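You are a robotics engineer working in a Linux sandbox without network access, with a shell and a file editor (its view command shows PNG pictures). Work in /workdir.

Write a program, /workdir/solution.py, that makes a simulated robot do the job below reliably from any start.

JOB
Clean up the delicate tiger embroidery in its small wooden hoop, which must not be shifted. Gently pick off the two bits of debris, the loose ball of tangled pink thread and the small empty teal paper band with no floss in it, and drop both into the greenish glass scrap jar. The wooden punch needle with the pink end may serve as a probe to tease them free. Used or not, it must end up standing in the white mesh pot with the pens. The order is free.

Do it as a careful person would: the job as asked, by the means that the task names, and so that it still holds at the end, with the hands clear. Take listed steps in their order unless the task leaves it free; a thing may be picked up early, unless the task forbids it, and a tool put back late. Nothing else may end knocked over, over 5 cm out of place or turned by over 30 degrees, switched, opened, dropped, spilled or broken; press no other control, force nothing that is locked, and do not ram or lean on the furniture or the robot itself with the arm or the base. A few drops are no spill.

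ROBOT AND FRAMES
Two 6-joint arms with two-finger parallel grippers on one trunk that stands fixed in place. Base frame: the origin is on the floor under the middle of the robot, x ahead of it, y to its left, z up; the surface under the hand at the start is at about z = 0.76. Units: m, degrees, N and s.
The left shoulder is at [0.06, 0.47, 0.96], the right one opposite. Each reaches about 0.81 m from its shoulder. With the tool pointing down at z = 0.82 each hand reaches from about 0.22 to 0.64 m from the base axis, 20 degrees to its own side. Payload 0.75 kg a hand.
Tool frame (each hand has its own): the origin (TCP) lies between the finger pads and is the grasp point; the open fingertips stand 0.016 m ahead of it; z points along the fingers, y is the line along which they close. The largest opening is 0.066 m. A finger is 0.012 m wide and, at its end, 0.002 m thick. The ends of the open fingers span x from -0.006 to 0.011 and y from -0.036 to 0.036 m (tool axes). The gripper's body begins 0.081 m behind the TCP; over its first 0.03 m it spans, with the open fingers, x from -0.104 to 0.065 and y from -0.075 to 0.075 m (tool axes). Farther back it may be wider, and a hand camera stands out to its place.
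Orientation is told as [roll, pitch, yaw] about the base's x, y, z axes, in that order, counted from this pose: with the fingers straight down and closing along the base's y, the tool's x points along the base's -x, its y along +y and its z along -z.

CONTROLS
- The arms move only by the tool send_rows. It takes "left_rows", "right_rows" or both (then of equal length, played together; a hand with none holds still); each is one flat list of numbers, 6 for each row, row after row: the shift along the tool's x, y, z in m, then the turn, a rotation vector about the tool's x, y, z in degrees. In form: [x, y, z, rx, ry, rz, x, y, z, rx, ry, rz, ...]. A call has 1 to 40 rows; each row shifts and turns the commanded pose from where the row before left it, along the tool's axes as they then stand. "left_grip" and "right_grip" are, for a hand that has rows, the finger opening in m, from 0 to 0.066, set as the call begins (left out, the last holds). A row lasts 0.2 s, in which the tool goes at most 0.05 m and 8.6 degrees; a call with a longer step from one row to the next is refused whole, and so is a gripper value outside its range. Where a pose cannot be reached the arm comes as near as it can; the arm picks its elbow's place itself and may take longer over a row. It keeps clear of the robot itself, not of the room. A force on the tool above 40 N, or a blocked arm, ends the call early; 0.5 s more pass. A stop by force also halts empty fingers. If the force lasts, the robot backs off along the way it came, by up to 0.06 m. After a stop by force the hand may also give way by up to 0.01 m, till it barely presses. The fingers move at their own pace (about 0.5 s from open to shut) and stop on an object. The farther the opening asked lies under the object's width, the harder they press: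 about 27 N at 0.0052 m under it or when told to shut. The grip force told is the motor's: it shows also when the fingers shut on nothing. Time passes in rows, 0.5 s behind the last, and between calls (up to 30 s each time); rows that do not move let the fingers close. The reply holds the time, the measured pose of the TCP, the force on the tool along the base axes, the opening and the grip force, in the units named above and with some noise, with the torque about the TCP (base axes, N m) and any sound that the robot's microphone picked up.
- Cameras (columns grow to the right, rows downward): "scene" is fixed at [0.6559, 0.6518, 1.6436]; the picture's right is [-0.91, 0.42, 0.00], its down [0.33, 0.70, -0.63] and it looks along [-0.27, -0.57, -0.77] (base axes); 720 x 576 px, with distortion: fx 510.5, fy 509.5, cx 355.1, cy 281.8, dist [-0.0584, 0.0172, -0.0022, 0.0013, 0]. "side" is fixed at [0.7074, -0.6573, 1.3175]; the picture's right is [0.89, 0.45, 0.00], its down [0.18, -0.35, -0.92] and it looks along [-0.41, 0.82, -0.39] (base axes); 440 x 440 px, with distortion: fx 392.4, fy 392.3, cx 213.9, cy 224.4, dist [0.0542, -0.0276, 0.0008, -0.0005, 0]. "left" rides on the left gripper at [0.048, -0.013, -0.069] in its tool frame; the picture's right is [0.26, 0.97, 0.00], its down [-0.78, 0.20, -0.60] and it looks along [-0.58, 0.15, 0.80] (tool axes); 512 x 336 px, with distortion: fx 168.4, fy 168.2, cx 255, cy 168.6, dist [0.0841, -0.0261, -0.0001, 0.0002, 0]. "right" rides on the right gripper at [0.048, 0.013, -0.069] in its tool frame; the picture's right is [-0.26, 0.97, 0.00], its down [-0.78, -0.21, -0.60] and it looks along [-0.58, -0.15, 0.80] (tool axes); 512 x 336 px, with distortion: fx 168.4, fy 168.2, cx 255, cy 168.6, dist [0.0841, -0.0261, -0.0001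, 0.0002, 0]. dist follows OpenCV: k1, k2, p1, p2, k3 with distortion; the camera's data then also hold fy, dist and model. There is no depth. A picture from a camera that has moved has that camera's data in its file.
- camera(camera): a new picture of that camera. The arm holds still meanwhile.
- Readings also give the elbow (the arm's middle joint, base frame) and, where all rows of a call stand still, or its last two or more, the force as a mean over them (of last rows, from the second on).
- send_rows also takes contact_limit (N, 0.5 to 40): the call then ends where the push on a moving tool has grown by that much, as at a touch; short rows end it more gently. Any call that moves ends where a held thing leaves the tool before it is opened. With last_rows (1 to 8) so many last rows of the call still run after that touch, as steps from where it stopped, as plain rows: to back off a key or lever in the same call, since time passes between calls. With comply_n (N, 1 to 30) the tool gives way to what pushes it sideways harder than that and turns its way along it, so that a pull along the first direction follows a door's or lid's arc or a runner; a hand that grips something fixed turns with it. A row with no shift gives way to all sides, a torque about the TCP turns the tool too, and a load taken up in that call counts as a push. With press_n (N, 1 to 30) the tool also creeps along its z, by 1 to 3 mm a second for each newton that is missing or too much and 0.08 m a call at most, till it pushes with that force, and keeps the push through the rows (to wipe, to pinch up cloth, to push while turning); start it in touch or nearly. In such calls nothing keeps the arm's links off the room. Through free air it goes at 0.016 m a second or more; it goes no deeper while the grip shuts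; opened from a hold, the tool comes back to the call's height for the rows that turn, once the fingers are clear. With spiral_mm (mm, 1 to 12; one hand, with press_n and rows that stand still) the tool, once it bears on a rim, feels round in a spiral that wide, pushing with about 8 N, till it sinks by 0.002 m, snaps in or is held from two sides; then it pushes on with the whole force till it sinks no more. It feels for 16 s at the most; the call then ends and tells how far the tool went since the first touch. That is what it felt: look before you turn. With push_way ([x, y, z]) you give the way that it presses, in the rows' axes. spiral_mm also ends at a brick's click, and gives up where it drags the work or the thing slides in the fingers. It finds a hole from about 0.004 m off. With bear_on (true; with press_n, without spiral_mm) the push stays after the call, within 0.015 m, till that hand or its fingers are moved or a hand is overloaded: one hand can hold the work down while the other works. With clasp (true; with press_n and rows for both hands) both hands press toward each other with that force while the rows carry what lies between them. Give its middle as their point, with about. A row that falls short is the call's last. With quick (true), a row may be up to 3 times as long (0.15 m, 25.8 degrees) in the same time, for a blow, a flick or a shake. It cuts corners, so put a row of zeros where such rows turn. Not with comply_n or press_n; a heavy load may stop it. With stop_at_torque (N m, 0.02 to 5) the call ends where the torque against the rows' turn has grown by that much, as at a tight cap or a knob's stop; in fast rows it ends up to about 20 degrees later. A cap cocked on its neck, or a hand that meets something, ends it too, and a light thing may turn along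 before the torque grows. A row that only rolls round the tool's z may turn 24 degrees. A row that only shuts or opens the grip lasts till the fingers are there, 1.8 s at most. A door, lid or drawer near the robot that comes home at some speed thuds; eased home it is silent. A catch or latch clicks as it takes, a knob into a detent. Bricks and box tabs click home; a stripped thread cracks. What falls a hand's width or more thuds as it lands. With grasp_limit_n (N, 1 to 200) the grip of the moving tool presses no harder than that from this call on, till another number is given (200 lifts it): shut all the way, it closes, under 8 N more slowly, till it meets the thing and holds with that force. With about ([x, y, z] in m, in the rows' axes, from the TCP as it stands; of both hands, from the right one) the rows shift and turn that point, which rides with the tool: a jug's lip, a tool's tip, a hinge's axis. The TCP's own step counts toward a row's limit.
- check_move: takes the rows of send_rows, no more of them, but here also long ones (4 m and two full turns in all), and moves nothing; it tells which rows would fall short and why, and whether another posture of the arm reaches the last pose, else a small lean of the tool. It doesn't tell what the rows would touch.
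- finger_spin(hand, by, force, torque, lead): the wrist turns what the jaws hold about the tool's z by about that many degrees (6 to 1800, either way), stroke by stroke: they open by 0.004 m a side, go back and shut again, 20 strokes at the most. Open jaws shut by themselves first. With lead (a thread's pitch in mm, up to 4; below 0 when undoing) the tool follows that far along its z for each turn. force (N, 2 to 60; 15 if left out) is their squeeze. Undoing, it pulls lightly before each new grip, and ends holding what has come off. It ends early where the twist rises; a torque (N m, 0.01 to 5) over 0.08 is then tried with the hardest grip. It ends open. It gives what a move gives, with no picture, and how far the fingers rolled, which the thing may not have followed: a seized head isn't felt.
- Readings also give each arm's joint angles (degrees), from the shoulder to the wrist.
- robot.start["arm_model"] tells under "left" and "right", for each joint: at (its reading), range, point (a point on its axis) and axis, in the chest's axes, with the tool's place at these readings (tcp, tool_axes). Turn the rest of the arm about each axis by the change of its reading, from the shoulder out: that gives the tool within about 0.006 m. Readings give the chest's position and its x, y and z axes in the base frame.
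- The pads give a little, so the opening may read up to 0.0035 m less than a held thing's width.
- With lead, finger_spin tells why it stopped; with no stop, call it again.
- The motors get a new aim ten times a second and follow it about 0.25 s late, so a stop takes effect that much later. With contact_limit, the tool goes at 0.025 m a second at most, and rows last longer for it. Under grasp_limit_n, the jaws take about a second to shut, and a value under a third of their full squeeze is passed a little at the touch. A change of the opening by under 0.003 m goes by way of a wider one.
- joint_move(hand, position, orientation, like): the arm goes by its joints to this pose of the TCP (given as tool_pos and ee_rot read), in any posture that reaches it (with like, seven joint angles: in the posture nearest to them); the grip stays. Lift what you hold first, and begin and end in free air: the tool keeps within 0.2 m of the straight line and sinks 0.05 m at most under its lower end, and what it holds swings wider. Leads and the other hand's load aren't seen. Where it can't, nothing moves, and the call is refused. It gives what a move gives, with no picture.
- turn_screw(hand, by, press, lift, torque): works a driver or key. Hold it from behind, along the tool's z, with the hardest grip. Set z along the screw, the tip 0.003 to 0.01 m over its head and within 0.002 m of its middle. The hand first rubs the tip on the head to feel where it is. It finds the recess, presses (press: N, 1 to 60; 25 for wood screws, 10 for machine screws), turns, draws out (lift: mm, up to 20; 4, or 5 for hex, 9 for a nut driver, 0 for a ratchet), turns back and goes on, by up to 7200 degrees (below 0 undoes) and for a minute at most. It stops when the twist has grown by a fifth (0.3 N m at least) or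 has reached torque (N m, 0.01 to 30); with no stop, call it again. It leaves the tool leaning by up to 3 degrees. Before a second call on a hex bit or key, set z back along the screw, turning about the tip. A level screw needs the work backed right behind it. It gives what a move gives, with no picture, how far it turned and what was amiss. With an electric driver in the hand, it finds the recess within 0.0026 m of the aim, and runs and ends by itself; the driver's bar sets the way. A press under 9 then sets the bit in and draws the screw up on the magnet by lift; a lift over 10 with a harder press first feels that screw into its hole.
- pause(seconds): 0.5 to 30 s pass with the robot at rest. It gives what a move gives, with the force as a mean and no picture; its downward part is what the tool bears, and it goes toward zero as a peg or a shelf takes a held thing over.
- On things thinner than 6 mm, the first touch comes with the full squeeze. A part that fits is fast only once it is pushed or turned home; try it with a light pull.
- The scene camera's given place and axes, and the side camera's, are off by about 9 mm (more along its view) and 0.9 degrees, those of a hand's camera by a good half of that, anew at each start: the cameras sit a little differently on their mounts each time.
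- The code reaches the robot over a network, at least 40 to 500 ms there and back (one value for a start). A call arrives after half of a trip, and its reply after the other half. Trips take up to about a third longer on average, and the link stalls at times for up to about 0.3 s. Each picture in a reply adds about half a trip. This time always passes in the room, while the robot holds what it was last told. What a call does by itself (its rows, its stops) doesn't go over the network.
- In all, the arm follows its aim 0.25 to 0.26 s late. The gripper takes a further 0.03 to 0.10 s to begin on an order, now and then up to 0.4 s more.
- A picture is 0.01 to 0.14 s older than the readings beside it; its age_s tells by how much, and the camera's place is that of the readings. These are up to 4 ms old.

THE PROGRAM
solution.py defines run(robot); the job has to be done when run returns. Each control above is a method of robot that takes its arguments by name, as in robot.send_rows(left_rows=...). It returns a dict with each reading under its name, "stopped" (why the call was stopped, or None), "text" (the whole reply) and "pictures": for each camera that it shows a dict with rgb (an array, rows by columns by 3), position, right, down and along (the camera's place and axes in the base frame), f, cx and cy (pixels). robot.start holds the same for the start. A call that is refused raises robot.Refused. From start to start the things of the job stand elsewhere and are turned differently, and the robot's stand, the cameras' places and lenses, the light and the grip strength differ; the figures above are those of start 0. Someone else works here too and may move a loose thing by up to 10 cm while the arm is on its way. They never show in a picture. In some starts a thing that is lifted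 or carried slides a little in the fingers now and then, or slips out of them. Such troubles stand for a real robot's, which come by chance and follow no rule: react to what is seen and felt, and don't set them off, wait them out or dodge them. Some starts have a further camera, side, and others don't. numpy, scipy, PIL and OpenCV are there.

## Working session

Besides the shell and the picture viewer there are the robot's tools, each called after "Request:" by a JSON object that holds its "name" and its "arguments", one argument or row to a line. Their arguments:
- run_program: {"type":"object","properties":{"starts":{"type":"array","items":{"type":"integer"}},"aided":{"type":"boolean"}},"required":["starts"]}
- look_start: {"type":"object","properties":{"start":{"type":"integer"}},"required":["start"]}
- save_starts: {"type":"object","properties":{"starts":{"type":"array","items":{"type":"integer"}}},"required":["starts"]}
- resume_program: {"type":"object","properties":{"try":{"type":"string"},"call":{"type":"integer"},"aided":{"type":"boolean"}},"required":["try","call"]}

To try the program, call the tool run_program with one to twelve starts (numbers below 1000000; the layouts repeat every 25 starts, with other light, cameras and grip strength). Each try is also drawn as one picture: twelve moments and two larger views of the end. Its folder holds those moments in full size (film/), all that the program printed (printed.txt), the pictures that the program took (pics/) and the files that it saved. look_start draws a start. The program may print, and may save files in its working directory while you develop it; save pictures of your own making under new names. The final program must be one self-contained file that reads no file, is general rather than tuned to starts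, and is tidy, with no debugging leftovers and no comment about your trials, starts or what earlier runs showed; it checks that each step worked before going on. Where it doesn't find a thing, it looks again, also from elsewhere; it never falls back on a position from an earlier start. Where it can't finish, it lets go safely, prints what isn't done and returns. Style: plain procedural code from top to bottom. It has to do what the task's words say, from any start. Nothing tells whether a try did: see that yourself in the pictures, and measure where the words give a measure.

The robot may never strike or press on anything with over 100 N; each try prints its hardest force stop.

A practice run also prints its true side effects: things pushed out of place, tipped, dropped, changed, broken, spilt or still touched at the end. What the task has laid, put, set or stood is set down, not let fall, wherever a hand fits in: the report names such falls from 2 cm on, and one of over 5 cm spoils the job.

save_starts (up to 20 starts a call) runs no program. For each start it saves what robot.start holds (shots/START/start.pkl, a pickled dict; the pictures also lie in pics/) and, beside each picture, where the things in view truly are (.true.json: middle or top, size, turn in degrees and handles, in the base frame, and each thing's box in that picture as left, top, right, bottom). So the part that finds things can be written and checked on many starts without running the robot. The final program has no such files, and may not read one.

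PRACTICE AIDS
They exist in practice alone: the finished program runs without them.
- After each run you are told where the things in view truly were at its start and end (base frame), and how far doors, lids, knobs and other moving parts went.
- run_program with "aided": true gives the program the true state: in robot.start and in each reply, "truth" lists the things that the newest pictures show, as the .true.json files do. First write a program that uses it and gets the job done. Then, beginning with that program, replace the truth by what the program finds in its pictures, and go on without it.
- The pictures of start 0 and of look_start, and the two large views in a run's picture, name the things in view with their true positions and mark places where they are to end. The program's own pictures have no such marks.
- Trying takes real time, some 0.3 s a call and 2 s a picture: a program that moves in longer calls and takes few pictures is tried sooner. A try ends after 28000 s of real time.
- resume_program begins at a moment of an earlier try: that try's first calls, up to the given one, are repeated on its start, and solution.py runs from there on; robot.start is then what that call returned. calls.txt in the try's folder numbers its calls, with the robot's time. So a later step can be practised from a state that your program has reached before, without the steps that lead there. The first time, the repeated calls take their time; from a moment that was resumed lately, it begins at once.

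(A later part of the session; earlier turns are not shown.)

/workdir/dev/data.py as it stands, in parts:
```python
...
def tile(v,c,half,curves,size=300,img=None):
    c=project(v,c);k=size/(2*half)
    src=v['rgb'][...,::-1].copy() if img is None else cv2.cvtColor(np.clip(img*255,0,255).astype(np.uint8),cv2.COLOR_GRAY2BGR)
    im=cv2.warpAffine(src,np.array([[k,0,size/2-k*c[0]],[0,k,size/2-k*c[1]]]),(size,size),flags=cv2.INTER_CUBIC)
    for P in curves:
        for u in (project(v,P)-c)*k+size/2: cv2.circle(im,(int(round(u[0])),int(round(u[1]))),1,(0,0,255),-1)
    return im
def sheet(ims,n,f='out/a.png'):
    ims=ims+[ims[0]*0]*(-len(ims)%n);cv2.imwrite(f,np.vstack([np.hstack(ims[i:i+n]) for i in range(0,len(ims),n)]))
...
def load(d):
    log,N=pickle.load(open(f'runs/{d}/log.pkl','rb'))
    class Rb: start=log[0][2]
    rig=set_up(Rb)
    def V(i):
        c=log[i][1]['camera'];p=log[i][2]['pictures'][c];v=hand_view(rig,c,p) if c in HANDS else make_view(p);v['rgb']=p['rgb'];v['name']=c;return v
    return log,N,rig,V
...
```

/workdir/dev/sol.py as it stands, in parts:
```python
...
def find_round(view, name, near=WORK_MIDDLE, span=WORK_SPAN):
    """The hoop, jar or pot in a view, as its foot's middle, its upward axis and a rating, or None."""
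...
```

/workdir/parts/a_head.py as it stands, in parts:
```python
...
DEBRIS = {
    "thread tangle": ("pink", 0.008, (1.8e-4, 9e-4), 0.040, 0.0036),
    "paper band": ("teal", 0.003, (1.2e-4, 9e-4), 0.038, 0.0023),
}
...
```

```bash
cd /workdir && cat parts/f_needle.py parts/g_run.py; cat dev/build.sh; ls dev; cat dev/data.py
```

```text
# ---------------------------------------------------------------- the needle

def watching_pose(rig, hand, azimuth, elevation, distance=0.27):
    """The tool pose from which a hand's camera looks at the pot's mouth, just past its fingertips."""
    camera = rig["told mount"][hand][0]
    toward = -np.cos(elevation) * heading(azimuth) - np.sin(elevation) * UP
    axes = Rotation.align_vectors([toward, np.cross(heading(azimuth), UP)],
                                  [unit([0.018, 0, TIP_Z] - camera), [0, 1, 0]], weights=[100, 1])[0].as_matrix()
    return rig["known"]["pot"] + 0.11 * UP - distance * toward - axes @ camera, axes


def watching_poses(rig, hand):
    """The two poses farthest apart on the hand's side of the pot that it reaches, clear of the other hand."""
    place, axes = pose(rig, other(hand))
    taken, side = place - 0.12 * axes[:, 2], np.sign(SHOULDER[hand][1])
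    poses = [watching_pose(rig, hand, *angles) for angles in np.radians(grid(side * np.arange(50, 121, 5), [38, 50]))]
    poses = [(place, axes) for place, axes in poses
             if joint_room(hand, place, axes) > 3 and flat_distance(place - 0.12 * axes[:, 2], taken) > 0.22]
    return max(combinations(poses, 2), key=lambda pair: np.linalg.norm(pair[0][0] - pair[1][0]), default=poses)


def watch_pot(rig, hand):
    """Views from this hand's watching poses, in the pot's own frame."""
    views = []
    if opening(rig, hand) < OPEN - 0.005:
        grip(rig, hand, OPEN)
    for place, axes in sorted(watching_poses(rig, hand), key=lambda there: np.linalg.norm(there[0] - pose(rig, hand)[0])):
        if not drive(rig, hand, place, axes):
            continue
        view = look(rig, hand)
        pot = find_round(view, "pot", rig["known"]["pot"], 0.15)
        if pot:
            rig["known"]["pot"] = np.r_[(pot["foot"] + POT_TOP * pot["up"])[:2], TABLE_Z]
            views.append(seen_from_pot(view, pot))
    return views


def fixed_pot_views(rig):
    views = [look(rig, camera) for camera in rig["fixed"]]
    pots = [find_round(view, "pot", rig["known"]["pot"], 0.08) for view in views]
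    return [seen_from_pot(view, pot) for view, pot in zip(views, pots) if pot]


def needle_grasp(rig, hand, needle):
    """Merit and axes of the best grasp behind the pink end, with the camera turned away from the tip."""
    way, middle = needle["way"], needle["end"] + NEEDLE_HELD_AT * needle["way"]
    pitch, roll = np.radians(grid(np.arange(-16, 17, 2), np.arange(-16, 17, 2))).T
    axes = reaching_down(unit(way * [1, 1, 0]), pitch, roll)
    places = pinch_place(axes, NEEDLE_OPENING, middle, np.r_[middle[:2], TABLE_Z])
    merit = grasp_merit(rig, hand, places, axes, NEEDLE_OPENING, BULK) + 45 * pitch - 150 * roll ** 2
    return merit.max(), axes[merit.argmax()]


def pick_needle(rig, hand, needle):
    """Close in on the lying needle, feel for the table and lift it. Returns its pose in the tool frame, or None."""
    def goal():
        middle = needle["end"] + NEEDLE_HELD_AT * needle["way"]
        return pinch_place(axes, NEEDLE_OPENING, middle, np.r_[middle[:2], TABLE_Z])

    grip(rig, hand, NEEDLE_OPENING)
    for stand_off, span in ((0.13, 0.14), (0.06, 0.04), (0.03, 0.03)):
        merit, axes = needle_grasp(rig, hand, needle)
        if not np.isfinite(merit) or not travel(rig, hand, goal() - stand_off * axes[:, 2], axes):
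            return None
        note("stand", pose(rig, hand)[0] - goal() + stand_off * axes[:, 2], rig["reading"][hand + "_ee_rot"], joints(hand, *pose(rig, hand)))
        needle = find_lying_needle(look(rig, hand), needle["end"], span)
        note("needle", needle)
        if needle is None:
            return None
    if not drive(rig, hand, goal() - 0.008 * axes[:, 2], axes, 0.006):
        return None
    creep(rig, hand, -UP, 0.02)
    note("down", pose(rig, hand)[0] - goal())
    grip(rig, hand, 0.0)
    place, axes = pose(rig, hand)
    note("shut", place - goal(), opening(rig, hand))
    way = unit(needle["way"] @ axes * [1, 0, 1])
    end = ((needle["end"] + [0, 0, (place - goal())[2]] - place) @ axes) * [1, 0, 1]
    return {"end": end, "way": way} if lift(rig, hand, -0.05 * axes[:, 2]) else None


def pen_gap(points, pens):
    return np.min([np.ones(points.shape[:-1])] + [segment_distance(points, *pen) - PEN_RADIUS for pen in pens], axis=0)


def plan_standing(rig, hand, held, pens):
    """Where the needle is best stood: its tip in the pot's frame and the tool's axes, or None.

    The hand comes from the robot's side. The needle leans away from it, toward a free stretch of the rim.
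    """
    azimuth, lean = np.radians(grid(np.sign(-SHOULDER[hand][1]) * np.arange(-20, 61, 5), np.arange(6, 22, 3))).T
    slope = np.arctan2(held["way"][2], -held["way"][0])
    axes = reaching_down(heading(azimuth), np.pi / 2 - lean - slope) @ turn(np.pi * UP)
    offsets = axes @ (held["end"] + NEEDLE_LENGTH * held["way"])
    room = joint_room(hand, rig["known"]["pot"] - offsets, axes)
    spots = grid(*[np.arange(-0.03, 0.031, 0.003)] * 2, [POT_FLOOR + NEEDLE_GAP])
    along = np.linspace(0, NEEDLE_LENGTH, 17)
    swept = np.maximum.accumulate(np.interp(NEEDLE_LENGTH - along, NEEDLE_AT, NEEDLE_RADIUS))
    around = [(foot - rig["known"]["pot"], radius, height) for foot, radius, height in obstacles(rig, ["jar"])]
    best, gripper = None, gripper_points(NEEDLE_RELEASE)
    for index in np.flatnonzero(room > 5):
        path = spots[:, None] - along[:, None] * (axes[index] @ held["way"])
        wall_gap = np.where(path[..., 2] < POT_TOP + 0.005, POT_INNER - np.linalg.norm(path[..., :2], axis=-1), 1)
        gap = (np.minimum(wall_gap, pen_gap(path, pens)) - swept).min(1)
        tips, gap, forward = spots[gap > -0.002], gap[gap > -0.002], heading(azimuth[index])
        if not len(tips):
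            continue
        body = placed(gripper, tips - offsets[index], axes[index])
        free = np.min([clearance(body, around + [(np.zeros(3), POT_RADIUS, POT_TOP)]),
                       body[..., 2].min(1) - 0.012, pen_gap(body, pens).min(1)], axis=0)
        fall = np.sqrt(np.maximum((POT_INNER - 0.008) ** 2 - (tips @ np.cross(UP, forward)) ** 2, 0)) - tips @ forward
        fallen = (tips - NEEDLE_GAP * UP)[:, None] + along[:, None] * unit(fall[:, None] * forward + POT_TOP * UP)[:, None]
        merit = (np.minimum(gap, free) + 0.2 * (np.minimum(free, 0.015) + gap) + 1e-4 * min(room[index], 20)
                 + np.minimum((pen_gap(fallen, pens) - swept).min(1), 0) - 0.05 * fall)
        if best is None or merit.max() > best[0]:
            best = merit.max(), tips[merit.argmax()], axes[index], gap[merit.argmax()], free[merit.argmax()], np.degrees([azimuth[index], lean[index]]), room[index]
    note("plan", best and best[:2] + best[3:])
    return best[1:3] if best and best[0] > -0.015 else None


def insert_needle(rig, hand, held, pens):
    """Lower the needle into the pot in stages, measured by the other hand. Returns whether its tip is down."""
    plan, pot = plan_standing(rig, hand, held, pens), rig["known"]["pot"]
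    if plan is None:
        return False
    tip, axes = plan
    way, watcher, stages = axes @ held["way"], other(hand), [0.105, 0.05, 0.0]
    home = pot + tip - axes @ (held["end"] + NEEDLE_LENGTH * held["way"])
    if not travel(rig, hand, home - 0.125 * way, axes, home[2] + 0.15):
        return False
    for _ in range(8):
        views = watch_pot(rig, watcher) + fixed_pot_views(rig)
        place, axes = pose(rig, hand)
        grasp = axes @ held["end"]
        needle = find_held_needle(views, place + grasp - rig["known"]["pot"], axes @ held["way"])
        if needle is None or not holds(rig, hand) or flat_distance(pot, rig["known"]["pot"]) > 0.02:
            return False
        ends = needle["end"] + np.outer([0, NEEDLE_LENGTH], needle["way"]) - tip
        short, astray = -ends[1] @ way, np.linalg.norm(np.cross(ends, way), axis=1).max()
        note("stage", stages, short, astray, ends[1], needle["way"] - axes @ held["way"], joints(hand, place, axes))
        if short < 0.006 and astray < 0.02:
            return True
        if short < stages[0] + 0.012 and astray < (0.005 if short > 0.08 else 0.008):
            stages = stages[1:] or stages
        fix = swing(needle["way"], way)
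        goal = place + grasp - fix @ grasp - ends[0] - (stages[0] + NEEDLE_LENGTH) * way
        if not drive(rig, hand, goal, fix @ axes, 0.008):
            return False
    return False


def withdraw(rig, hand):
    """Take the hand straight up until a held needle clears the pens."""
    place, axes = pose(rig, hand)
    drive(rig, hand, np.r_[place[:2], max(place[2], TABLE_Z + 0.27)], axes, 0.015)


def needle_stands(rig, hand):
    """Whether this hand and the fixed cameras see the needle standing in the pot."""
    park(rig, other(hand))
    stands = find_standing_needle(watch_pot(rig, hand) + fixed_pot_views(rig))
    park(rig, hand)
    return stands


def survey_pens(rig):
    """The pens' places in the pot, or None if the pot is not found."""
    hand = nearest_hand(rig["known"].get("pot", WORK_MIDDLE))
    view, pot = sight(rig, hand, "pot", 0.22)
    pens = pot and find_pens([seen_from_pot(view, pot)] + watch_pot(rig, hand))
    note("pens", pens)
    park(rig, hand)
    return pens


def stand_needle(rig):
    """Stand the needle in the pot. Returns whether it was seen to stand there."""
    hand, held, pens = HANDS[0], None, None
    for _ in range(ATTEMPTS):
        if not (held and holds(rig, hand)):
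            needle = next(filter(None, map(find_lying_needle, views_all_over(rig))), None)
            pens = survey_pens(rig)
            if pens is None or needle is None:
                return pens is not None and needle_stands(rig, nearest_hand(rig["known"]["pot"]))
            hand = max(HANDS, key=lambda hand: needle_grasp(rig, hand, needle)[0])
            note("hand", hand, needle, [needle_grasp(rig, hand, needle)[0] for hand in HANDS])
            held = pick_needle(rig, hand, needle)
            note("in hand", held)
            if held is None:
                continue
        if insert_needle(rig, hand, held, pens):
            grip(rig, hand, NEEDLE_RELEASE)
            place, axes = pose(rig, hand)
            drive(rig, hand, place - 0.05 * axes[:, 2] + 0.015 * UP, axes, 0.006)
            withdraw(rig, hand)
            if needle_stands(rig, other(hand)):
                return True
        withdraw(rig, hand)
        park(rig, other(hand))
    put_back(rig, hand)
    return False


# ---------------------------------------------------------------- the job

def run(robot):
    rig = set_up(robot)
    to_do = {name: f"the {name} is not in the scrap jar" for name in DEBRIS}
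    to_do["needle"] = "the punch needle does not stand in the pen pot"
    try:
        for name in ROUND:
            locate(rig, name)
        views = [look(rig, camera) for camera in rig["fixed"]]
        rig["first views"] = [(view, find_round(view, "hoop")) for view in views]
        for name in DEBRIS:
            if clear_debris(rig, name):
                del to_do[name]
        if stand_needle(rig):
            del to_do["needle"]
    except robot.Refused as refusal:
        print("The robot refused a move:", refusal)
    for hand in HANDS:
        put_back(rig, hand)
        park(rig, hand)
    print("Not done: " + "; ".join(to_do.values()) + "." if to_do else "Done.")
cd /workdir; cat parts/[a-y]_*.py > dev/sol.py
case "$1" in
 final) cp dev/sol.py solution.py;;
 dev) cat dev/sol.py $2 dev/hook.py > solution.py;;
esac
build.sh
cal.py
calls.py
collect1.py
crop.py
data.py
fr.py
geo.py
hook.py
hoop1.py
main1.py
main2.py
ov.py
sh.py
sol.py
t1.py
t10.py
t2.py
t3.py
t4.py
t5.py
t6.py
t7.py
t8.py
t9.py
tips.py
tips2.py
zoom.py
import sys; sys.path.insert(0,'dev')
import pickle,json,glob,numpy as np,cv2,time
np.set_printoptions(suppress=True,linewidth=200,precision=4)
from sol import *
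DOWN=np.diag([-1.,1,-1])
def rot(e): return Rotation.from_euler('xyz',e,degrees=True).as_matrix()@DOWN
def truth(th):
    T={}
    for t in th:
        if t['name']!='thread tangle' or t['centre'][2]>.776: T[t['name']]=np.array(t['centre'])
    N={'hoop':'tiger embroidery hoop','jar':'scrap jar','pot':'pen pot','needle':'punch needle','band':'empty skein band','tangle':'thread tangle'}
    T={k:T[v] for k,v in N.items()};T['hoop']=T['hoop']-[.004,0,0];return T
def mounts(st):
    M={}
    for h in HANDS:
        v=make_view(st['pictures'][h]);R=rot(st[h+'_ee_rot']);p=np.array(st[h+'_tool_pos'])
        v['place'],v['axes']=R.T@(v['place']-p),R.T@v['axes'];M[h]=((v['place'],v['axes']),find_mount(v,st[h+'_grip_width']))
    return M
def hview(p,h,M):
    v=make_view(p)
    if h in M:
        (gp,gR),(tp,tR)=M[h];R=v['axes']@gR.T;t=v['place']-R@gp;v['place'],v['axes']=t+R@tp,R@tR;v['slack']=.07;v['tool']=(t,R)
    v['rgb']=p['rgb'];return v
def shots(n=range(40)):
    for s in n:
        st=pickle.load(open(f'shots/{s}/start.pkl','rb'))
        yield s,st,truth(sum([json.load(open(f'shots/{s}/pics/000_{c}.true.json'))['things'] for c in st['pictures']],[]))
def logs():
    for f in sorted(glob.glob('runs/006*/log.pkl')):
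        log,_=pickle.load(open(f,'rb'));st=log[0][1];M=mounts(st)
        yield f[9:16],truth(st['truth']),[(t,c,hview(p,c,M)) for t,r,l in log[1:] for c,p in r['pictures'].items()]
def tile(v,c,half,curves,size=300,img=None):
    c=project(v,c);k=size/(2*half)
    src=v['rgb'][...,::-1].copy() if img is None else cv2.cvtColor(np.clip(img*255,0,255).astype(np.uint8),cv2.COLOR_GRAY2BGR)
    im=cv2.warpAffine(src,np.array([[k,0,size/2-k*c[0]],[0,k,size/2-k*c[1]]]),(size,size),flags=cv2.INTER_CUBIC)
    for P in curves:
        for u in (project(v,P)-c)*k+size/2: cv2.circle(im,(int(round(u[0])),int(round(u[1]))),1,(0,0,255),-1)
    return im
def sheet(ims,n,f='out/a.png'):
    ims=ims+[ims[0]*0]*(-len(ims)%n);cv2.imwrite(f,np.vstack([np.hstack(ims[i:i+n]) for i in range(0,len(ims),n)]))
def rings_of(r,name):
    vals=np.r_[r['foot'],Rotation.from_matrix(swing(UP,r['up'])).as_rotvec()[:2]]
    return [ring(vals,*c[:2])[0][::3] for c in ROUND[name][4]]
import sol
sol.note=lambda *a:None
def load(d):
    log,N=pickle.load(open(f'runs/{d}/log.pkl','rb'))
    class Rb: start=log[0][2]
    rig=set_up(Rb)
    def V(i):
        c=log[i][1]['camera'];p=log[i][2]['pictures'][c];v=hand_view(rig,c,p) if c in HANDS else make_view(p);v['rgb']=p['rgb'];v['name']=c;return v
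    return log,N,rig,V
def outline(v,end,way):
    at=np.linspace(0,.128,33);r=np.interp(at,NEEDLE_AT,NEEDLE_RADIUS);ac=unit(np.cross(way,end-v['place']))
    return [end+at[:,None]*way+s*r[:,None]*ac for s in(1,-1)]
```

```bash
cd /workdir && cat dev/hook.py dev/sh.py dev/calls.py; ls runs; ls runs/016_start17; cat runs/016_start17/notes.txt | cut -c1-260 | head -60
```

```text
# ---- development hook (never in the final file)
import pickle as _pk, time as _tm
np.set_printoptions(suppress=True, linewidth=200, precision=4)
_run = run
class _Spy:
    def __init__(s, robot): s.r = robot; s.start = robot.start; s.Refused = robot.Refused; s.log = [('start', {}, robot.start)]
    def fill(s):
        s.start = dict(s.start); s.start['pictures'] = dict(s.start.get('pictures') or {})
        for c in ('left', 'right', 'scene'):
            if c not in s.start['pictures']: s.start['pictures'][c] = s.r.camera(camera=c)['pictures'][c]
        s.log = [('start', {}, s.start)]
    def __getattr__(s, n):
        f = getattr(s.r, n)
        def g(**kw):
            r = f(**kw); s.log.append((n, kw, r))
            if r.get('stopped'): print('  STOP', len(s.log) - 1, r['stopped'][:110]); _pk.dump((s.log, _NOTES), open('log.pkl', 'wb'))
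            return r
        return g
def run(robot):
    s = _Spy(robot); s.fill(); _SPY.append(s)
    try: _run(s)
    finally: _pk.dump((s.log, _NOTES), open('log.pkl', 'wb'))
_NOTES = []
def _f(x):
    if isinstance(x, dict): return '{' + ' '.join(k + ':' + _f(v) for k, v in x.items()) + '}'
    if isinstance(x, (list, tuple)) and x and not all(map(np.isscalar, x)): return '(' + ' '.join(map(_f, x)) + ')'
    if isinstance(x, (np.ndarray, list, tuple)): return '[' + ' '.join('%.4g' % round(v, 4) for v in np.ravel(x)) + ']'
    return '%.4g' % x if isinstance(x, (float, np.floating)) else str(x)
def note(*a):
    _NOTES.append((len(_SPY[0].log) - 1,) + a)
    with open('notes.txt', 'a') as f: f.write('%d ' % (len(_SPY[0].log) - 1) + ' '.join(map(_f, a)) + '\n')
_SPY = []
import sys,glob,cv2,numpy as np
d=sys.argv[1];pat=sys.argv[2] if len(sys.argv)>2 else 'left'
fs=sorted(glob.glob(f'runs/{d}/pics/*{pat}*.png'))
if len(sys.argv)>3: fs=eval('fs['+sys.argv[3]+']')
ims=[]
for f in fs:
    im=cv2.imread(f)
    im=im[:260,76:436].copy() if im.shape[1]==512 else cv2.resize(im,(360,260))
    cv2.putText(im,f.split('/')[-1][:-4],(3,14),0,.5,(0,0,255),1);ims.append(im)
n=4;ims+=[ims[0]*0]*(-len(ims)%n);cv2.imwrite('out/a.png',np.vstack([np.hstack(ims[i:i+n]) for i in range(0,len(ims),n)]))
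from data import *
log,N=pickle.load(open(f'runs/{sys.argv[1]}/log.pkl','rb'))
for i in range(int(sys.argv[2]),min(len(log),int(sys.argv[3])+1)):
    n,kw,r=log[i]
    if n!='send_rows': print(i,n,kw);continue
    h='left' if 'left_rows' in kw else 'right';rows=np.reshape(kw[h+'_rows'],(-1,6))
    print(i,h[0],len(rows),(rows.sum(0)*[1e3,1e3,1e3,1,1,1]).round(1),(np.array(r[h+'_tool_pos'])*1e3).round(1),r[h+'_ee_rot'],joints(h,np.array(r[h+'_tool_pos']),rot(r[h+'_ee_rot'])).round(1),r[h+'_grip_width'],r[h+'_finger_force'],r['stopped'] or '')
003_start0
004_start0
005_start1
005_start2
006_start10
006_start13
006_start17
006_start19
006_start3
006_start4
007_start0
008_start0
009_start0
009_start10
009_start3
010_start0
010_start3
011_start0
011_start3
012_start0
012_start3
013_start0
013_start3
014_start0
015_start0
016_start1
016_start17
calls.txt
film
film.png
log.pkl
notes.txt
pics
printed.txt
solution.py
18 aim thread tangle [-0.001 0.0006 0.0092] [3.9 -9.4 -10.5]
23 down thread tangle [-0.0029 0.0032 0.0005]
24 shut thread tangle [-0.003 0.0031 -0.0008] 0.0193 8.4
32 jar [-0.0012 0.0042 0.0025] 0.5751
37 in jar thread tangle 4
47 in jar thread tangle 14
53 candidate {foot:[0.4622 -0.0239 0.76] way:[1 0 0] up:[0 0 1] area:0.000336} True
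55 candidate {foot:[0.463 -0.0103 0.76] way:[1 0 0] up:[0 0 1] area:0.0003546} True
70 aim paper band [0.002 -0.0004 0.0115] [4.3 -13.7 14]
77 down paper band [0.0033 0.0004 -0.0015]
78 shut paper band [0.0037 0.0016 -0.0013] 0.0257 6.1
86 jar [0.0001 0.0045 0.0006] 0.5944
91 in jar paper band 280
100 pens (([-0.0176 -0.0261 0.006] [0.0079 0.048 0.1244]) ([0.0055 0.031 0.006] [-0.0152 -0.0463 0.1233]))
101 hand right {end:[0.4722 -0.0183 0.769] way:[-0.9998 -0.0211 0] rating:[0.9714]} [11.62 20.72]
104 stand [-0.0015 0.0013 -0.0066] [-7.8 -0.4 -178.5] [45.71 29.02 30.82 5.904 83.06 -136.2]
105 needle {end:[0.4843 -0.0302 0.769] way:[-0.9999 0.0118 0] rating:[1]}
106 stand [0.0003 0.0019 0.0077] [-8.5 0.5 179.8] [44.79 25.7 35.14 5.87 74.26 -136.3]
107 needle {end:[0.4832 -0.029 0.769] way:[-1 0.0057 0] rating:[0.9857]}
108 stand [-0.0005 -0.0026 -0.0052] [-7.4 -0.5 179.7] [45 21.59 35.3 5.857 71.45 -136.3]
109 needle {end:[0.4732 -0.028 0.769] way:[-1 0.0017 0] rating:[0.8143]}
117 down [0.0013 0.0022 0.0012]
118 shut [0.0011 0.0023 0.0018] 0.0173
119 in hand {end:[0.0159 0 0.0095] way:[-1 0 -0.0047]}
119 plan (0.006749 [0.009 -0.006 0.013] 0.004072 0.004045 [-20 6] 27.93)
126 held {end:[0.0381 -0.0357 0.2651] way:[-0.0801 0.0669 -0.9945] rating:[0.8143 0.0571 0.2143]}
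128 plan (0.006749 [0.009 -0.006 0.013] 0.004072 0.004045 [-20 6] 26.09)
135 held {end:[0.0358 -0.0021 0.2649] way:[-0.1077 -0.0916 -0.99] rating:[0.6714 0.8286 0.3 0.1571]}
135 stage [0.105 0.05 0] 0.126 0.01313 [0.013 -0.0078 0.1252] [-0.0086 -0.1284 0.0044] [72.63 55.44 92.8 -83.5 88.96 -52.56]
142 held {end:[0.0303 -0.0153 0.2419] way:[-0.0892 0.0319 -0.9955] rating:[0.7857 0.6429 0.2571 0.6714]}
142 stage [0.105 0.05 0] 0.1021 0.001679 [0.0099 -0.0052 0.1015] [0.0072 -0.121 -0.012] [72.64 55.1 96.07 -82.12 86.86 -42.71]
149 held {end:[0.027 -0.0136 0.1896] way:[-0.0855 0.0339 -0.9958] rating:[0.5857 0.7857 0.4143 0.8143]}
149 stage [0.05 0] 0.04969 0.00271 [0.0071 -0.0033 0.0491] [0.0172 -0.1232 -0.0135] [73.11 48.29 96.76 -81.99 85.82 -35.14]
156 held {end:[0.0231 -0.0163 0.1424] way:[-0.0851 0.1064 -0.9907] rating:[0.6143 0.5143 0.5286 0.4714]}
156 stage [0] 0.002743 0.005743 [0.0032 0.0034 0.0026] [0.0274 -0.0585 -0.0108] [73.83 41.44 95.75 -81.6 84.8 -29.07]
166 standing 0.8053 [0.02 -0.02 0.002] [0 -0.0416 -0.9991]
```

```bash
cd /workdir && python3 dev/calls.py 016_start17 0 90 | cut -c1-220; nproc; free -g
```

```text
0 start {}
1 l 12 [ 33.5 242.6  26.8   0.3  -1.8   0.1] [ 317.4  469.1 1051.7] [-0.6, -0.7, 0.1] [  0.3  98.4 100.5  -0.6  87.2   0.2] 0.066 0.0 
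2 r 18 [ -32.6 -439.8  -11.3   -1.    -0.     0.2] [ 321.4 -470.9 1050.1] [1.5, 0.4, 0.1] [-1.3 96.9 99.5  1.5 87.8 -1.5] 0.0662 0.0 
3 camera {'camera': 'scene'}
4 camera {'camera': 'scene'}
5 camera {'camera': 'scene'}
6 camera {'camera': 'scene'}
7 camera {'camera': 'side'}
8 l 2 [0. 0. 0. 0. 0. 0.] [ 316.6  469.2 1051.3] [-0.6, -0.8, 0.1] [  0.3  98.6 100.8  -0.6  87.1   0.2] 0.066 0.0 
9 l 15 [-290.7 -105.7  138.     1.6  -12.6   14.6] [609.5 331.  951.3] [-0.1, -13.8, -14.5] [-14.1  43.9  49.   -0.2  71.1   0.4] 0.066 0.0 
10 l 5 [13.3 -1.6 36.9  0.  -0.6  0.1] [608.2 331.  917.2] [-0.1, -14.7, -14.9] [-14.1  43.7  55.4  -0.3  63.6   0.9] 0.066 0.0 
11 camera {'camera': 'left'}
12 l 2 [0. 0. 0. 0. 0. 0.] [608.1 330.9 913.7] [-0.1, -14.8, -14.9] [-14.1  43.7  56.   -0.3  62.9   0.9] 0.0399 0.1 
13 l 10 [-32.9  -1.   68.1  -5.5   5.   -4. ] [651.3 320.9 854.5] [4.5, -9.8, -10.7] [-15.9  24.2  30.7   5.6  74.2  -6.7] 0.0399 0.0 
14 camera {'camera': 'left'}
15 l 6 [ 6.6  0.5 40.5  0.7  0.6 -0.4] [652.9 321.3 816.6] [4.0, -9.4, -10.4] [-15.7  21.1  32.1   5.1  70.1  -7. ] 0.0399 0.0 
16 camera {'camera': 'left'}
17 l 6 [ 2.7 -0.7 17.5  0.1 -0.   0.1] [654.  320.9 799.1] [3.9, -9.4, -10.5] [-15.6  19.5  32.2   5.1  68.3  -7. ] 0.0399 0.1 
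18 camera {'camera': 'left'}
19 l 2 [0.6 0.  2.9 0.  0.  0. ] [652.5 321.5 794.9] [3.9, -9.3, -10.6] [-15.6  19.6  33.3   5.1  67.5  -6.9] 0.0399 0.0 
20 l 2 [0.5 0.  2.4 0.  0.  0. ] [652.6 321.8 792.9] [3.9, -9.4, -10.6] [-15.6  19.6  33.6   5.1  67.   -6.9] 0.0399 0.1 
21 l 2 [0.3 0.  1.4 0.  0.  0. ] [652.6 322.1 791.5] [3.9, -9.3, -10.6] [-15.5  19.4  33.4   5.1  67.1  -6.9] 0.0399 0.1 
22 l 2 [0.2 0.  0.8 0.  0.  0. ] [652.4 322.2 791. ] [3.9, -9.3, -10.6] [-15.5  19.4  33.6   5.1  66.9  -6.9] 0.0399 0.0 
23 l 2 [-3.   0.3 -6.5  0.1 -0.6 -0.1] [652.1 323.5 790.4] [3.8, -9.1, -10.6] [-15.4  19.3  33.6   4.9  67.1  -6.7] 0.0399 0.1 
24 l 2 [0. 0. 0. 0. 0. 0.] [652.  323.4 789.1] [3.6, -9.2, -10.5] [-15.3  19.4  33.9   4.7  66.7  -6.7] 0.0193 8.4 
25 l 8 [-12.3   2.3 -44.8   0.1  -1.4  -0.5] [651.6 324.  811.6] [3.7, -8.5, -10.2] [-15.3  20.5  31.6   4.7  70.8  -6.6] 0.0168 4.3 
26 l 8 [  -3.2    9.2 -125.4   -0.1    1.8    0.5] [637.7 328.  941.6] [4.0, -7.5, -10.4] [-15.4  26.9  19.1   4.6  90.7  -4.9] 0.0168 3.6 
27 l 16 [ 163.6 -257.1  -54.7    6.9    5.3   33.6] [370.3 168.2 974.1] [1.3, -1.5, -43.9] [-44.8  64.   75.8   1.4  76.8  -1.2] 0.0168 3.8 
28 camera {'camera': 'left'}
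29 l 6 [-13.9  10.5  91.2   1.3   2.8  -0.9] [388.  163.5 900.2] [0.1, -0.4, -43.1] [-43.1  56.2  78.6   0.1  67.2  -0. ] 0.0168 3.9 
30 camera {'camera': 'left'}
31 l 5 [-0.2 -3.8 39.5  0.1  0.4  0.4] [386.2 162.7 861. ] [0.0, 0.0, -43.4] [-43.3  52.9  81.4  -0.   61.5   0.1] 0.0168 3.5 
32 camera {'camera': 'left'}
33 l 2 [0. 0. 0. 0. 0. 0.] [385.1 162.7 859.7] [-0.2, 0.2, -43.3] [-43.3  52.8  81.5  -0.2  61.5   0.1] 0.0307 0.0 
34 l 5 [ -5.5  -0.5 -69.1   0.   -2.3   0.1] [386.2 161.4 908.3] [-0.1, 0.3, -43.4] [-43.4  56.3  77.1  -0.1  69.5   0.1] 0.0307 0.1 
35 l 2 [0. 0. 0. 0. 0. 0.] [386.8 161.4 909.3] [0.0, 0.2, -43.4] [-43.4  56.4  77.    0.   69.6   0. ] 0.0657 0.1 
36 l 5 [  9.6   9.6 -30.8  -0.   -0.2  -1.2] [384.6 173.3 939.8] [-0.2, 0.0, -42.6] [-42.3  60.2  76.7  -0.2  73.4   0.3] 0.0657 0.1 
37 camera {'camera': 'left'}
38 l 2 [0. 0. 0. 0. 0. 0.] [385.  173.3 940.7] [-0.2, -0.2, -42.6] [-42.3  60.3  76.7  -0.2  73.3   0.4] 0.0657 0.0 
39 l 4 [ -0.   -0.1 -19.3   0.   -0.    0. ] [384.2 173.7 957.8] [-0.2, 0.1, -42.6] [-42.3  61.1  74.6  -0.2  76.6   0.3] 0.0657 0.1 
40 l 12 [-111.2  239.2   30.    -4.8  -16.9  -26.9] [605.6 322.  964.9] [-0.5, -18.3, -15.0] [-15.   48.1  54.4  -0.5  65.4   0.2] 0.0657 0.1 
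41 l 5 [21.7 -1.4 45.  -0.4  1.1  0.3] [600.5 324.2 919.1] [-0.2, -18.1, -14.9] [-15.   47.3  61.9  -0.2  57.3  -0. ] 0.0657 0.0 
42 camera {'camera': 'left'}
43 l 2 [0. 0. 0. 0. 0. 0.] [599.9 323.9 918.3] [-0.2, -18.0, -14.9] [-15.1  47.3  62.1  -0.2  57.3  -0.1] 0.0657 0.0 
44 l 5 [-21.7  -0.1 -59.7   0.   -2.1  -0. ] [601.5 323.5 953. ] [0.2, -17.2, -15.0] [-15.2  47.9  56.2   0.3  64.6  -0.4] 0.0657 0.1 
45 l 12 [ 123.7 -231.   -27.2    4.4   17.8   27. ] [381.9 174.9 962. ] [1.0, -0.1, -42.7] [-43.   61.9  75.    1.   76.8  -0.5] 0.0657 0.0 
46 l 4 [-4.2 -1.7 35.7  1.3  1.4 -0.7] [384.1 170.2 944.2] [-0.1, -0.6, -42.0] [-42.7  60.5  76.3  -0.1  73.5  -0.7] 0.0657 0.0 
47 camera {'camera': 'left'}
48 l 4 [ -0.4   2.1 -33.5   0.   -1.4   0.7] [383.9 171.2 959.1] [-0.3, 0.2, -42.6] [-42.6  60.8  73.9  -0.3  77.1   0.1] 0.0657 0.0 
49 camera {'camera': 'left'}
50 l 10 [130.5 -10.8   3.    0.    0.1   1.6] [282.9 254.  961.2] [-0.3, -0.6, -43.8] [-43.9  85.  105.2  -0.3  69.2   0. ] 0.0657 0.0 
51 camera {'camera': 'left'}
52 l 10 [-126.1 -102.2    9.8    0.1    2.3   15.3] [285.1  93.7 958.5] [-0.3, 0.3, -59.3] [-59.   61.1  74.5  -0.3  76.9   0.4] 0.0657 0.1 
53 camera {'camera': 'left'}
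54 l 10 [-104.4  103.9    2.8   -0.6   -6.4  -12.1] [428.   67.  957.3] [-0.3, -5.6, -47.7] [-47.5  42.3  44.1  -0.3  82.6   0.3] 0.0657 0.1 
55 camera {'camera': 'left'}
56 l 11 [124.8 188.3 -23.6  -1.9   4.5 -22.7] [444.5 294.1 959.1] [-0.5, 0.0, -24.8] [-24.3  64.3  79.1  -0.5  75.2   0.6] 0.0657 0.0 
57 camera {'camera': 'left'}
58 l 13 [  96.9 -263.3   -0.5    0.5   -0.5   42.9] [185.8 172.7 959.6] [1.0, -0.5, -67.3] [-67.7  82.6 102.8   1.1  69.3  -0.8] 0.0657 0.1 
59 camera {'camera': 'left'}
60 l 2 [0. 0. 0. 0. 0. 0.] [185.6 172.8 959.8] [1.0, -0.5, -67.4] [-67.7  82.6 102.8   1.1  69.3  -0.7] 0.0657 0.1 
61 l 18 [-193.4  383.8   49.8   -7.6  -15.5  -51.6] [601.9 319.6 953. ] [-0.6, -16.8, -15.2] [-15.3  47.3  55.1  -0.6  65.4   0.2] 0.0657 0.0 
62 l 5 [11.8  3.2 35.2 -0.6 -1.   0. ] [603.2 322.5 921.2] [0.2, -18.2, -15.1] [-15.3  46.9  60.7   0.3  57.9  -0.3] 0.0657 0.2 
63 camera {'camera': 'left'}
64 l 2 [0. 0. 0. 0. 0. 0.] [603.1 323.2 920.1] [0.0, -18.1, -15.0] [-15.1  46.8  60.8   0.1  57.9  -0.2] 0.0374 0.0 
65 l 13 [-20.3 -45.7  76.8 -12.5   4.9 -27.5] [642.4 280.2 846.4] [5.2, -13.9, 13.5] [-22.   21.6  27.8  12.7  75.7 -38.4] 0.0374 0.1 
66 camera {'camera': 'left'}
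67 l 6 [ 0.4 -1.5 29.7  0.9  0.1 -0.5] [646.2 280.7 817.7] [4.8, -13.7, 13.9] [-21.7  18.7  27.7  12.4  73.  -39. ] 0.0374 0.1 
68 camera {'camera': 'left'}
69 l 6 [ 1.2 -1.  16.8  0.4 -0.1 -0. ] [649.4 281.2 801.4] [4.3, -13.7, 14.0] [-21.4  16.9  27.2  12.1  71.3 -39. ] 0.0374 0.1 
70 camera {'camera': 'left'}
71 l 2 [0.7 0.  2.9 0.  0.  0. ] [651.3 281.2 800.2] [4.0, -14.1, 14.0] [-21.4  16.8  27.3  12.1  70.7 -39. ] 0.0374 0.1 
72 l 2 [0.7 0.  2.9 0.  0.  0. ] [651.3 281.1 797.7] [3.9, -14.1, 14.0] [-21.3  16.7  27.5  12.   70.2 -39. ] 0.0374 0.0 
73 l 2 [0.7 0.  2.9 0.  0.  0. ] [650.7 281.6 792.8] [4.1, -13.8, 13.9] [-21.3  16.1  27.3  12.   70.2 -38.9] 0.0374 0.1 
74 l 2 [0.4 0.  1.5 0.  0.  0. ] [651.9 281.2 792.8] [3.9, -14.1, 13.9] [-21.3  16.1  27.3  12.   69.8 -39. ] 0.0374 0.0 
75 l 2 [0.4 0.  1.5 0.  0.  0. ] [651.9 281.2 791.1] [3.9, -14.1, 14.0] [-21.3  15.9  27.3  12.1  69.7 -39.1] 0.0374 0.1 
76 l 2 [0.2 0.  0.8 0.  0.  0. ] [651.9 281.3 790.6] [3.9, -14.1, 14.0] [-21.3  15.9  27.4  12.1  69.6 -39.1] 0.0374 0.0 
77 l 2 [-3.8 -0.8 -8.6  0.4 -0.5 -0.1] [650.7 282.  788.4] [4.1, -14.0, 13.9] [-21.3  16.   28.   12.2  69.3 -39.2] 0.0376 0.0 
78 l 2 [0. 0. 0. 0. 0. 0.] [651.1 283.2 788.6] [4.0, -14.1, 13.9] [-21.2  16.2  28.5  12.2  68.9 -39.1] 0.0257 6.1 
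79 l 8 [-11.6   1.9 -40.6   0.3  -0.5   0.1] [647.6 284.9 810. ] [4.8, -13.1, 13.8] [-21.2  17.7  27.1  12.   72.9 -38.3] 0.0257 6.5 
80 l 8 [ -16.1   23.5 -142.2    0.     0.     0. ] [629.5 289.4 954.1] [4.7, -13.2, 13.5] [-21.4  27.5  18.5  11.4  90.8 -34.5] 0.0257 6.1 
81 l 16 [ 205.5 -162.3  -37.4   11.    10.5   56.6] [384.1 172.4 965.5] [0.8, -0.3, -42.2] [-42.9  61.5  73.8   0.8  77.5  -0.9] 0.0257 6.0 
82 camera {'camera': 'left'}
83 l 6 [-6.5 -3.6 81.9  0.8  1.6  0.7] [386.1 166.9 900.5] [0.0, -0.5, -43.0] [-42.9  57.   79.7  -0.   66.8   0.1] 0.0257 5.8 
84 camera {'camera': 'left'}
85 l 5 [-3.8 -3.8 39.8 -0.   0.5  0.5] [387.1 162.4 859.5] [-0.2, -0.1, -43.5] [-43.2  52.7  81.3  -0.2  61.3   0.5] 0.0257 6.6 
86 camera {'camera': 'left'}
87 l 2 [0. 0. 0. 0. 0. 0.] [386.  163.3 856.9] [-0.2, 0.4, -43.6] [-43.2  52.4  81.4  -0.2  61.4   0.5] 0.0399 0.1 
88 l 5 [ -6.1  -0.4 -70.4  -0.   -2.6   0.1] [388.1 160.  908.1] [-0.2, 0.1, -43.9] [-43.3  56.   76.6  -0.2  69.5   0.7] 0.0399 0.0 
89 l 2 [0. 0. 0. 0. 0. 0.] [388.  159.  908.7] [-0.1, 0.0, -43.9] [-43.4  56.   76.5  -0.1  69.5   0.5] 0.066 0.1 
90 l 5 [ 17.7   8.9 -27.6  -0.    0.7  -1.2] [381.9 173.6 939.6] [-0.2, 0.0, -42.9] [-42.5  60.5  77.4  -0.2  73.2   0.4] 0.066 0.1 
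2
               total        used        free      shared  buff/cache   available
Mem:               3           0           3           0           0           3
Swap:              0           0           0
```

```bash
cd /workdir && python3 dev/sh.py 016_start17 left :20 && cp out/a.png out/b.png && cat > dev/t11.py <<'E'
from data import *
ims=[]
for run in ('016_start17','016_start1','015_start0','014_start0'):
    log,N,rig,V=load(run)
    for n in N:
        if n[1]=='in jar':
            v=V(n[0]);jar=find_round(v,'jar');print(run,n,jar and jar['rating'],v['place']-jar['foot'])
            ims.append(tile(v,jar['foot'],50,[],300));ims.append(tile(v,jar['foot'],50,[],300,img=v[DEBRIS[n[2]][0]]))
sheet(ims,4)
E
python3 dev/t11.py
```

```text
016_start17 (37, 'in jar', 'thread tangle', np.int64(4)) 0.8602325267042626 [-0.0434  0.0213  0.2511]
016_start17 (47, 'in jar', 'thread tangle', np.int64(14)) 0.8426149773176358 [-0.0453  0.0175  0.2543]
016_start17 (91, 'in jar', 'paper band', np.int64(280)) 0.8104258901693542 [-0.046   0.0221  0.2508]
016_start1 (35, 'in jar', 'thread tangle', np.int64(136)) 0.9368979548370131 [-0.0405  0.0358  0.2604]
016_start1 (65, 'in jar', 'paper band', np.int64(186)) 0.9128709291752769 [-0.0382  0.0365  0.2586]
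```

View /workdir/out/a.png

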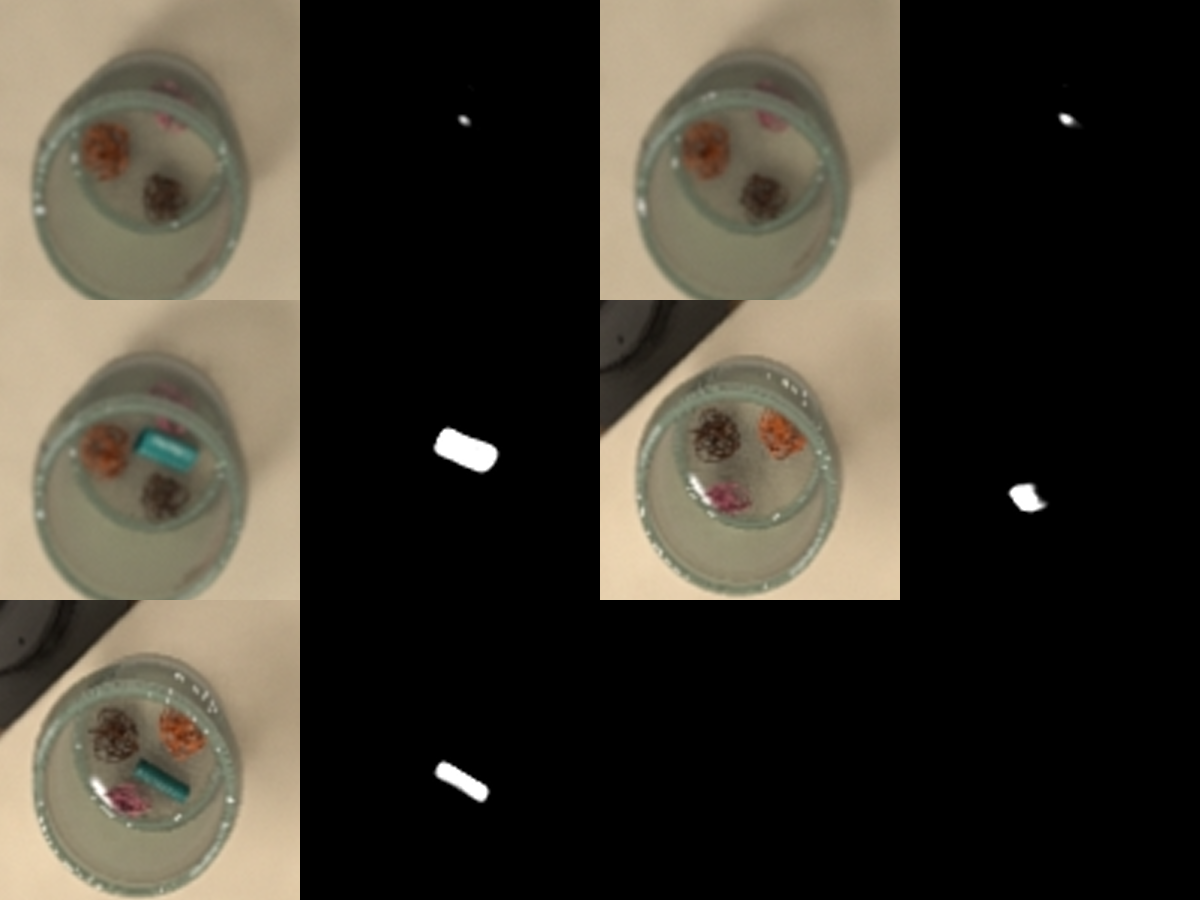

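View /workdir/out/b.png

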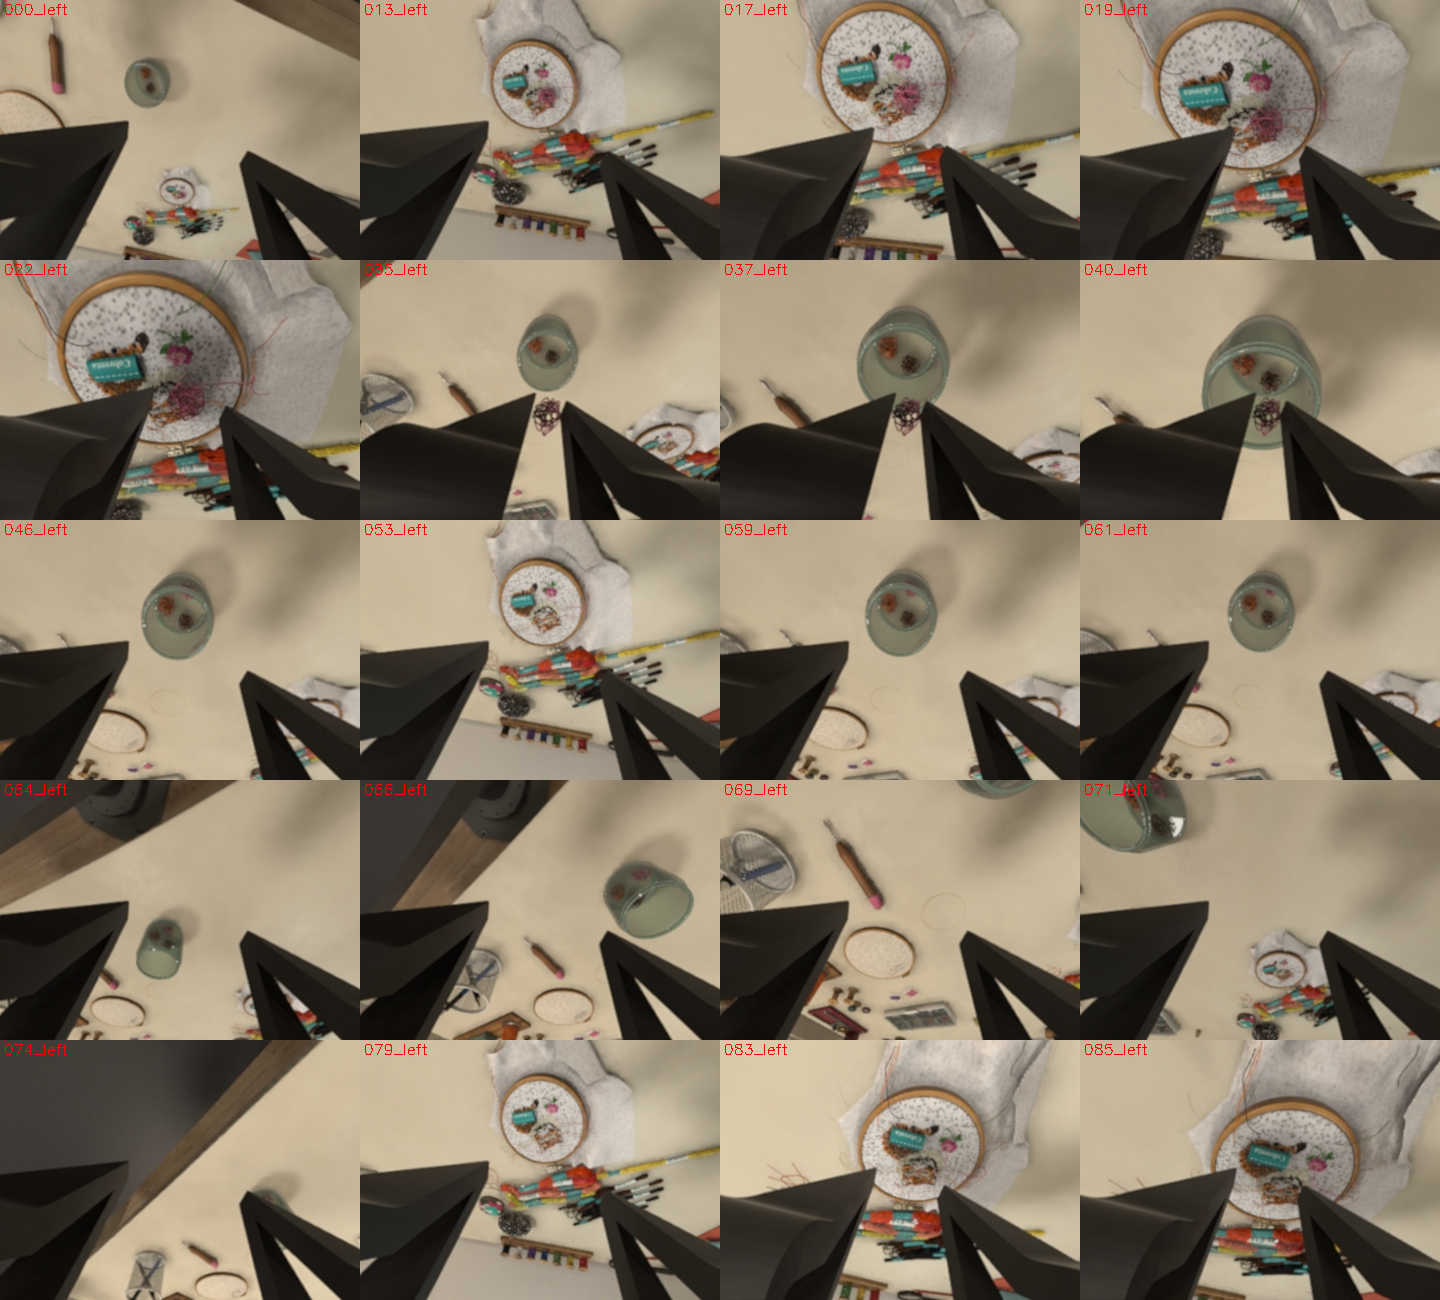

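```bash
cd /workdir && cat > dev/t12.py <<'E'
from data import *
run=sys.argv[1]
log,N,rig,V=load(run)
ims=[]
for i,(n,kw,r) in enumerate(log):
    if n=='camera' and 'truth' in r:
        T={t['name']:(np.array(t['centre'])*1e3).round(1) for t in r['truth'] if t['name'] in('tiger embroidery hoop','empty skein band')}
        print(i,kw['camera'],T)
    if i>95:break
E
python3 dev/t12.py 016_start17 | cut -c1-170
```

```text
3 scene {'empty skein band': array([646., 280., 775.]), 'tiger embroidery hoop': array([664., 302., 767.])}
4 scene {'empty skein band': array([646., 280., 775.]), 'tiger embroidery hoop': array([664., 302., 767.])}
5 scene {'empty skein band': array([646., 280., 775.]), 'tiger embroidery hoop': array([664., 302., 767.])}
6 scene {'empty skein band': array([646., 280., 775.]), 'tiger embroidery hoop': array([664., 302., 767.])}
7 side {'empty skein band': array([646., 280., 775.]), 'tiger embroidery hoop': array([664., 302., 767.])}
11 left {'empty skein band': array([646., 280., 775.]), 'tiger embroidery hoop': array([664., 302., 767.])}
14 left {'empty skein band': array([646., 280., 775.]), 'tiger embroidery hoop': array([664., 302., 767.])}
16 left {'empty skein band': array([646., 280., 775.]), 'tiger embroidery hoop': array([664., 302., 767.])}
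18 left {'empty skein band': array([646., 280., 775.]), 'tiger embroidery hoop': array([664., 302., 767.])}
28 left {'empty skein band': array([646., 279., 775.]), 'tiger embroidery hoop': array([664., 302., 767.])}
30 left {'empty skein band': array([646., 279., 775.]), 'tiger embroidery hoop': array([664., 302., 767.])}
32 left {'empty skein band': array([646., 279., 775.]), 'tiger embroidery hoop': array([664., 302., 767.])}
37 left {'empty skein band': array([646., 279., 775.]), 'tiger embroidery hoop': array([664., 302., 767.])}
42 left {'empty skein band': array([646., 279., 775.]), 'tiger embroidery hoop': array([664., 302., 767.])}
47 left {'empty skein band': array([646., 279., 775.]), 'tiger embroidery hoop': array([664., 302., 767.])}
49 left {'empty skein band': array([646., 279., 775.]), 'tiger embroidery hoop': array([664., 302., 767.])}
51 left {'empty skein band': array([646., 279., 775.]), 'tiger embroidery hoop': array([664., 302., 767.])}
53 left {'empty skein band': array([646., 279., 775.]), 'tiger embroidery hoop': array([664., 302., 767.])}
55 left {'empty skein band': array([646., 279., 775.]), 'tiger embroidery hoop': array([664., 302., 767.])}
57 left {'empty skein band': array([646., 279., 775.]), 'tiger embroidery hoop': array([664., 302., 767.])}
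59 left {'empty skein band': array([646., 279., 775.]), 'tiger embroidery hoop': array([664., 302., 767.])}
63 left {'empty skein band': array([646., 279., 775.]), 'tiger embroidery hoop': array([664., 302., 767.])}
66 left {'empty skein band': array([646., 279., 775.]), 'tiger embroidery hoop': array([664., 302., 767.])}
68 left {'empty skein band': array([646., 279., 775.]), 'tiger embroidery hoop': array([664., 302., 767.])}
70 left {'empty skein band': array([646., 279., 775.]), 'tiger embroidery hoop': array([664., 302., 767.])}
82 left {'empty skein band': array([375., 171., 953.]), 'tiger embroidery hoop': array([662., 300., 767.])}
84 left {'empty skein band': array([377., 165., 888.]), 'tiger embroidery hoop': array([662., 300., 767.])}
86 left {'empty skein band': array([378., 161., 847.]), 'tiger embroidery hoop': array([662., 300., 767.])}
91 left {'empty skein band': array([381., 162., 773.]), 'tiger embroidery hoop': array([662., 300., 767.])}
94 scene {'empty skein band': array([381., 162., 773.]), 'tiger embroidery hoop': array([662., 300., 767.])}
96 right {'empty skein band': array([381., 162., 773.]), 'tiger embroidery hoop': array([662., 300., 767.])}
```

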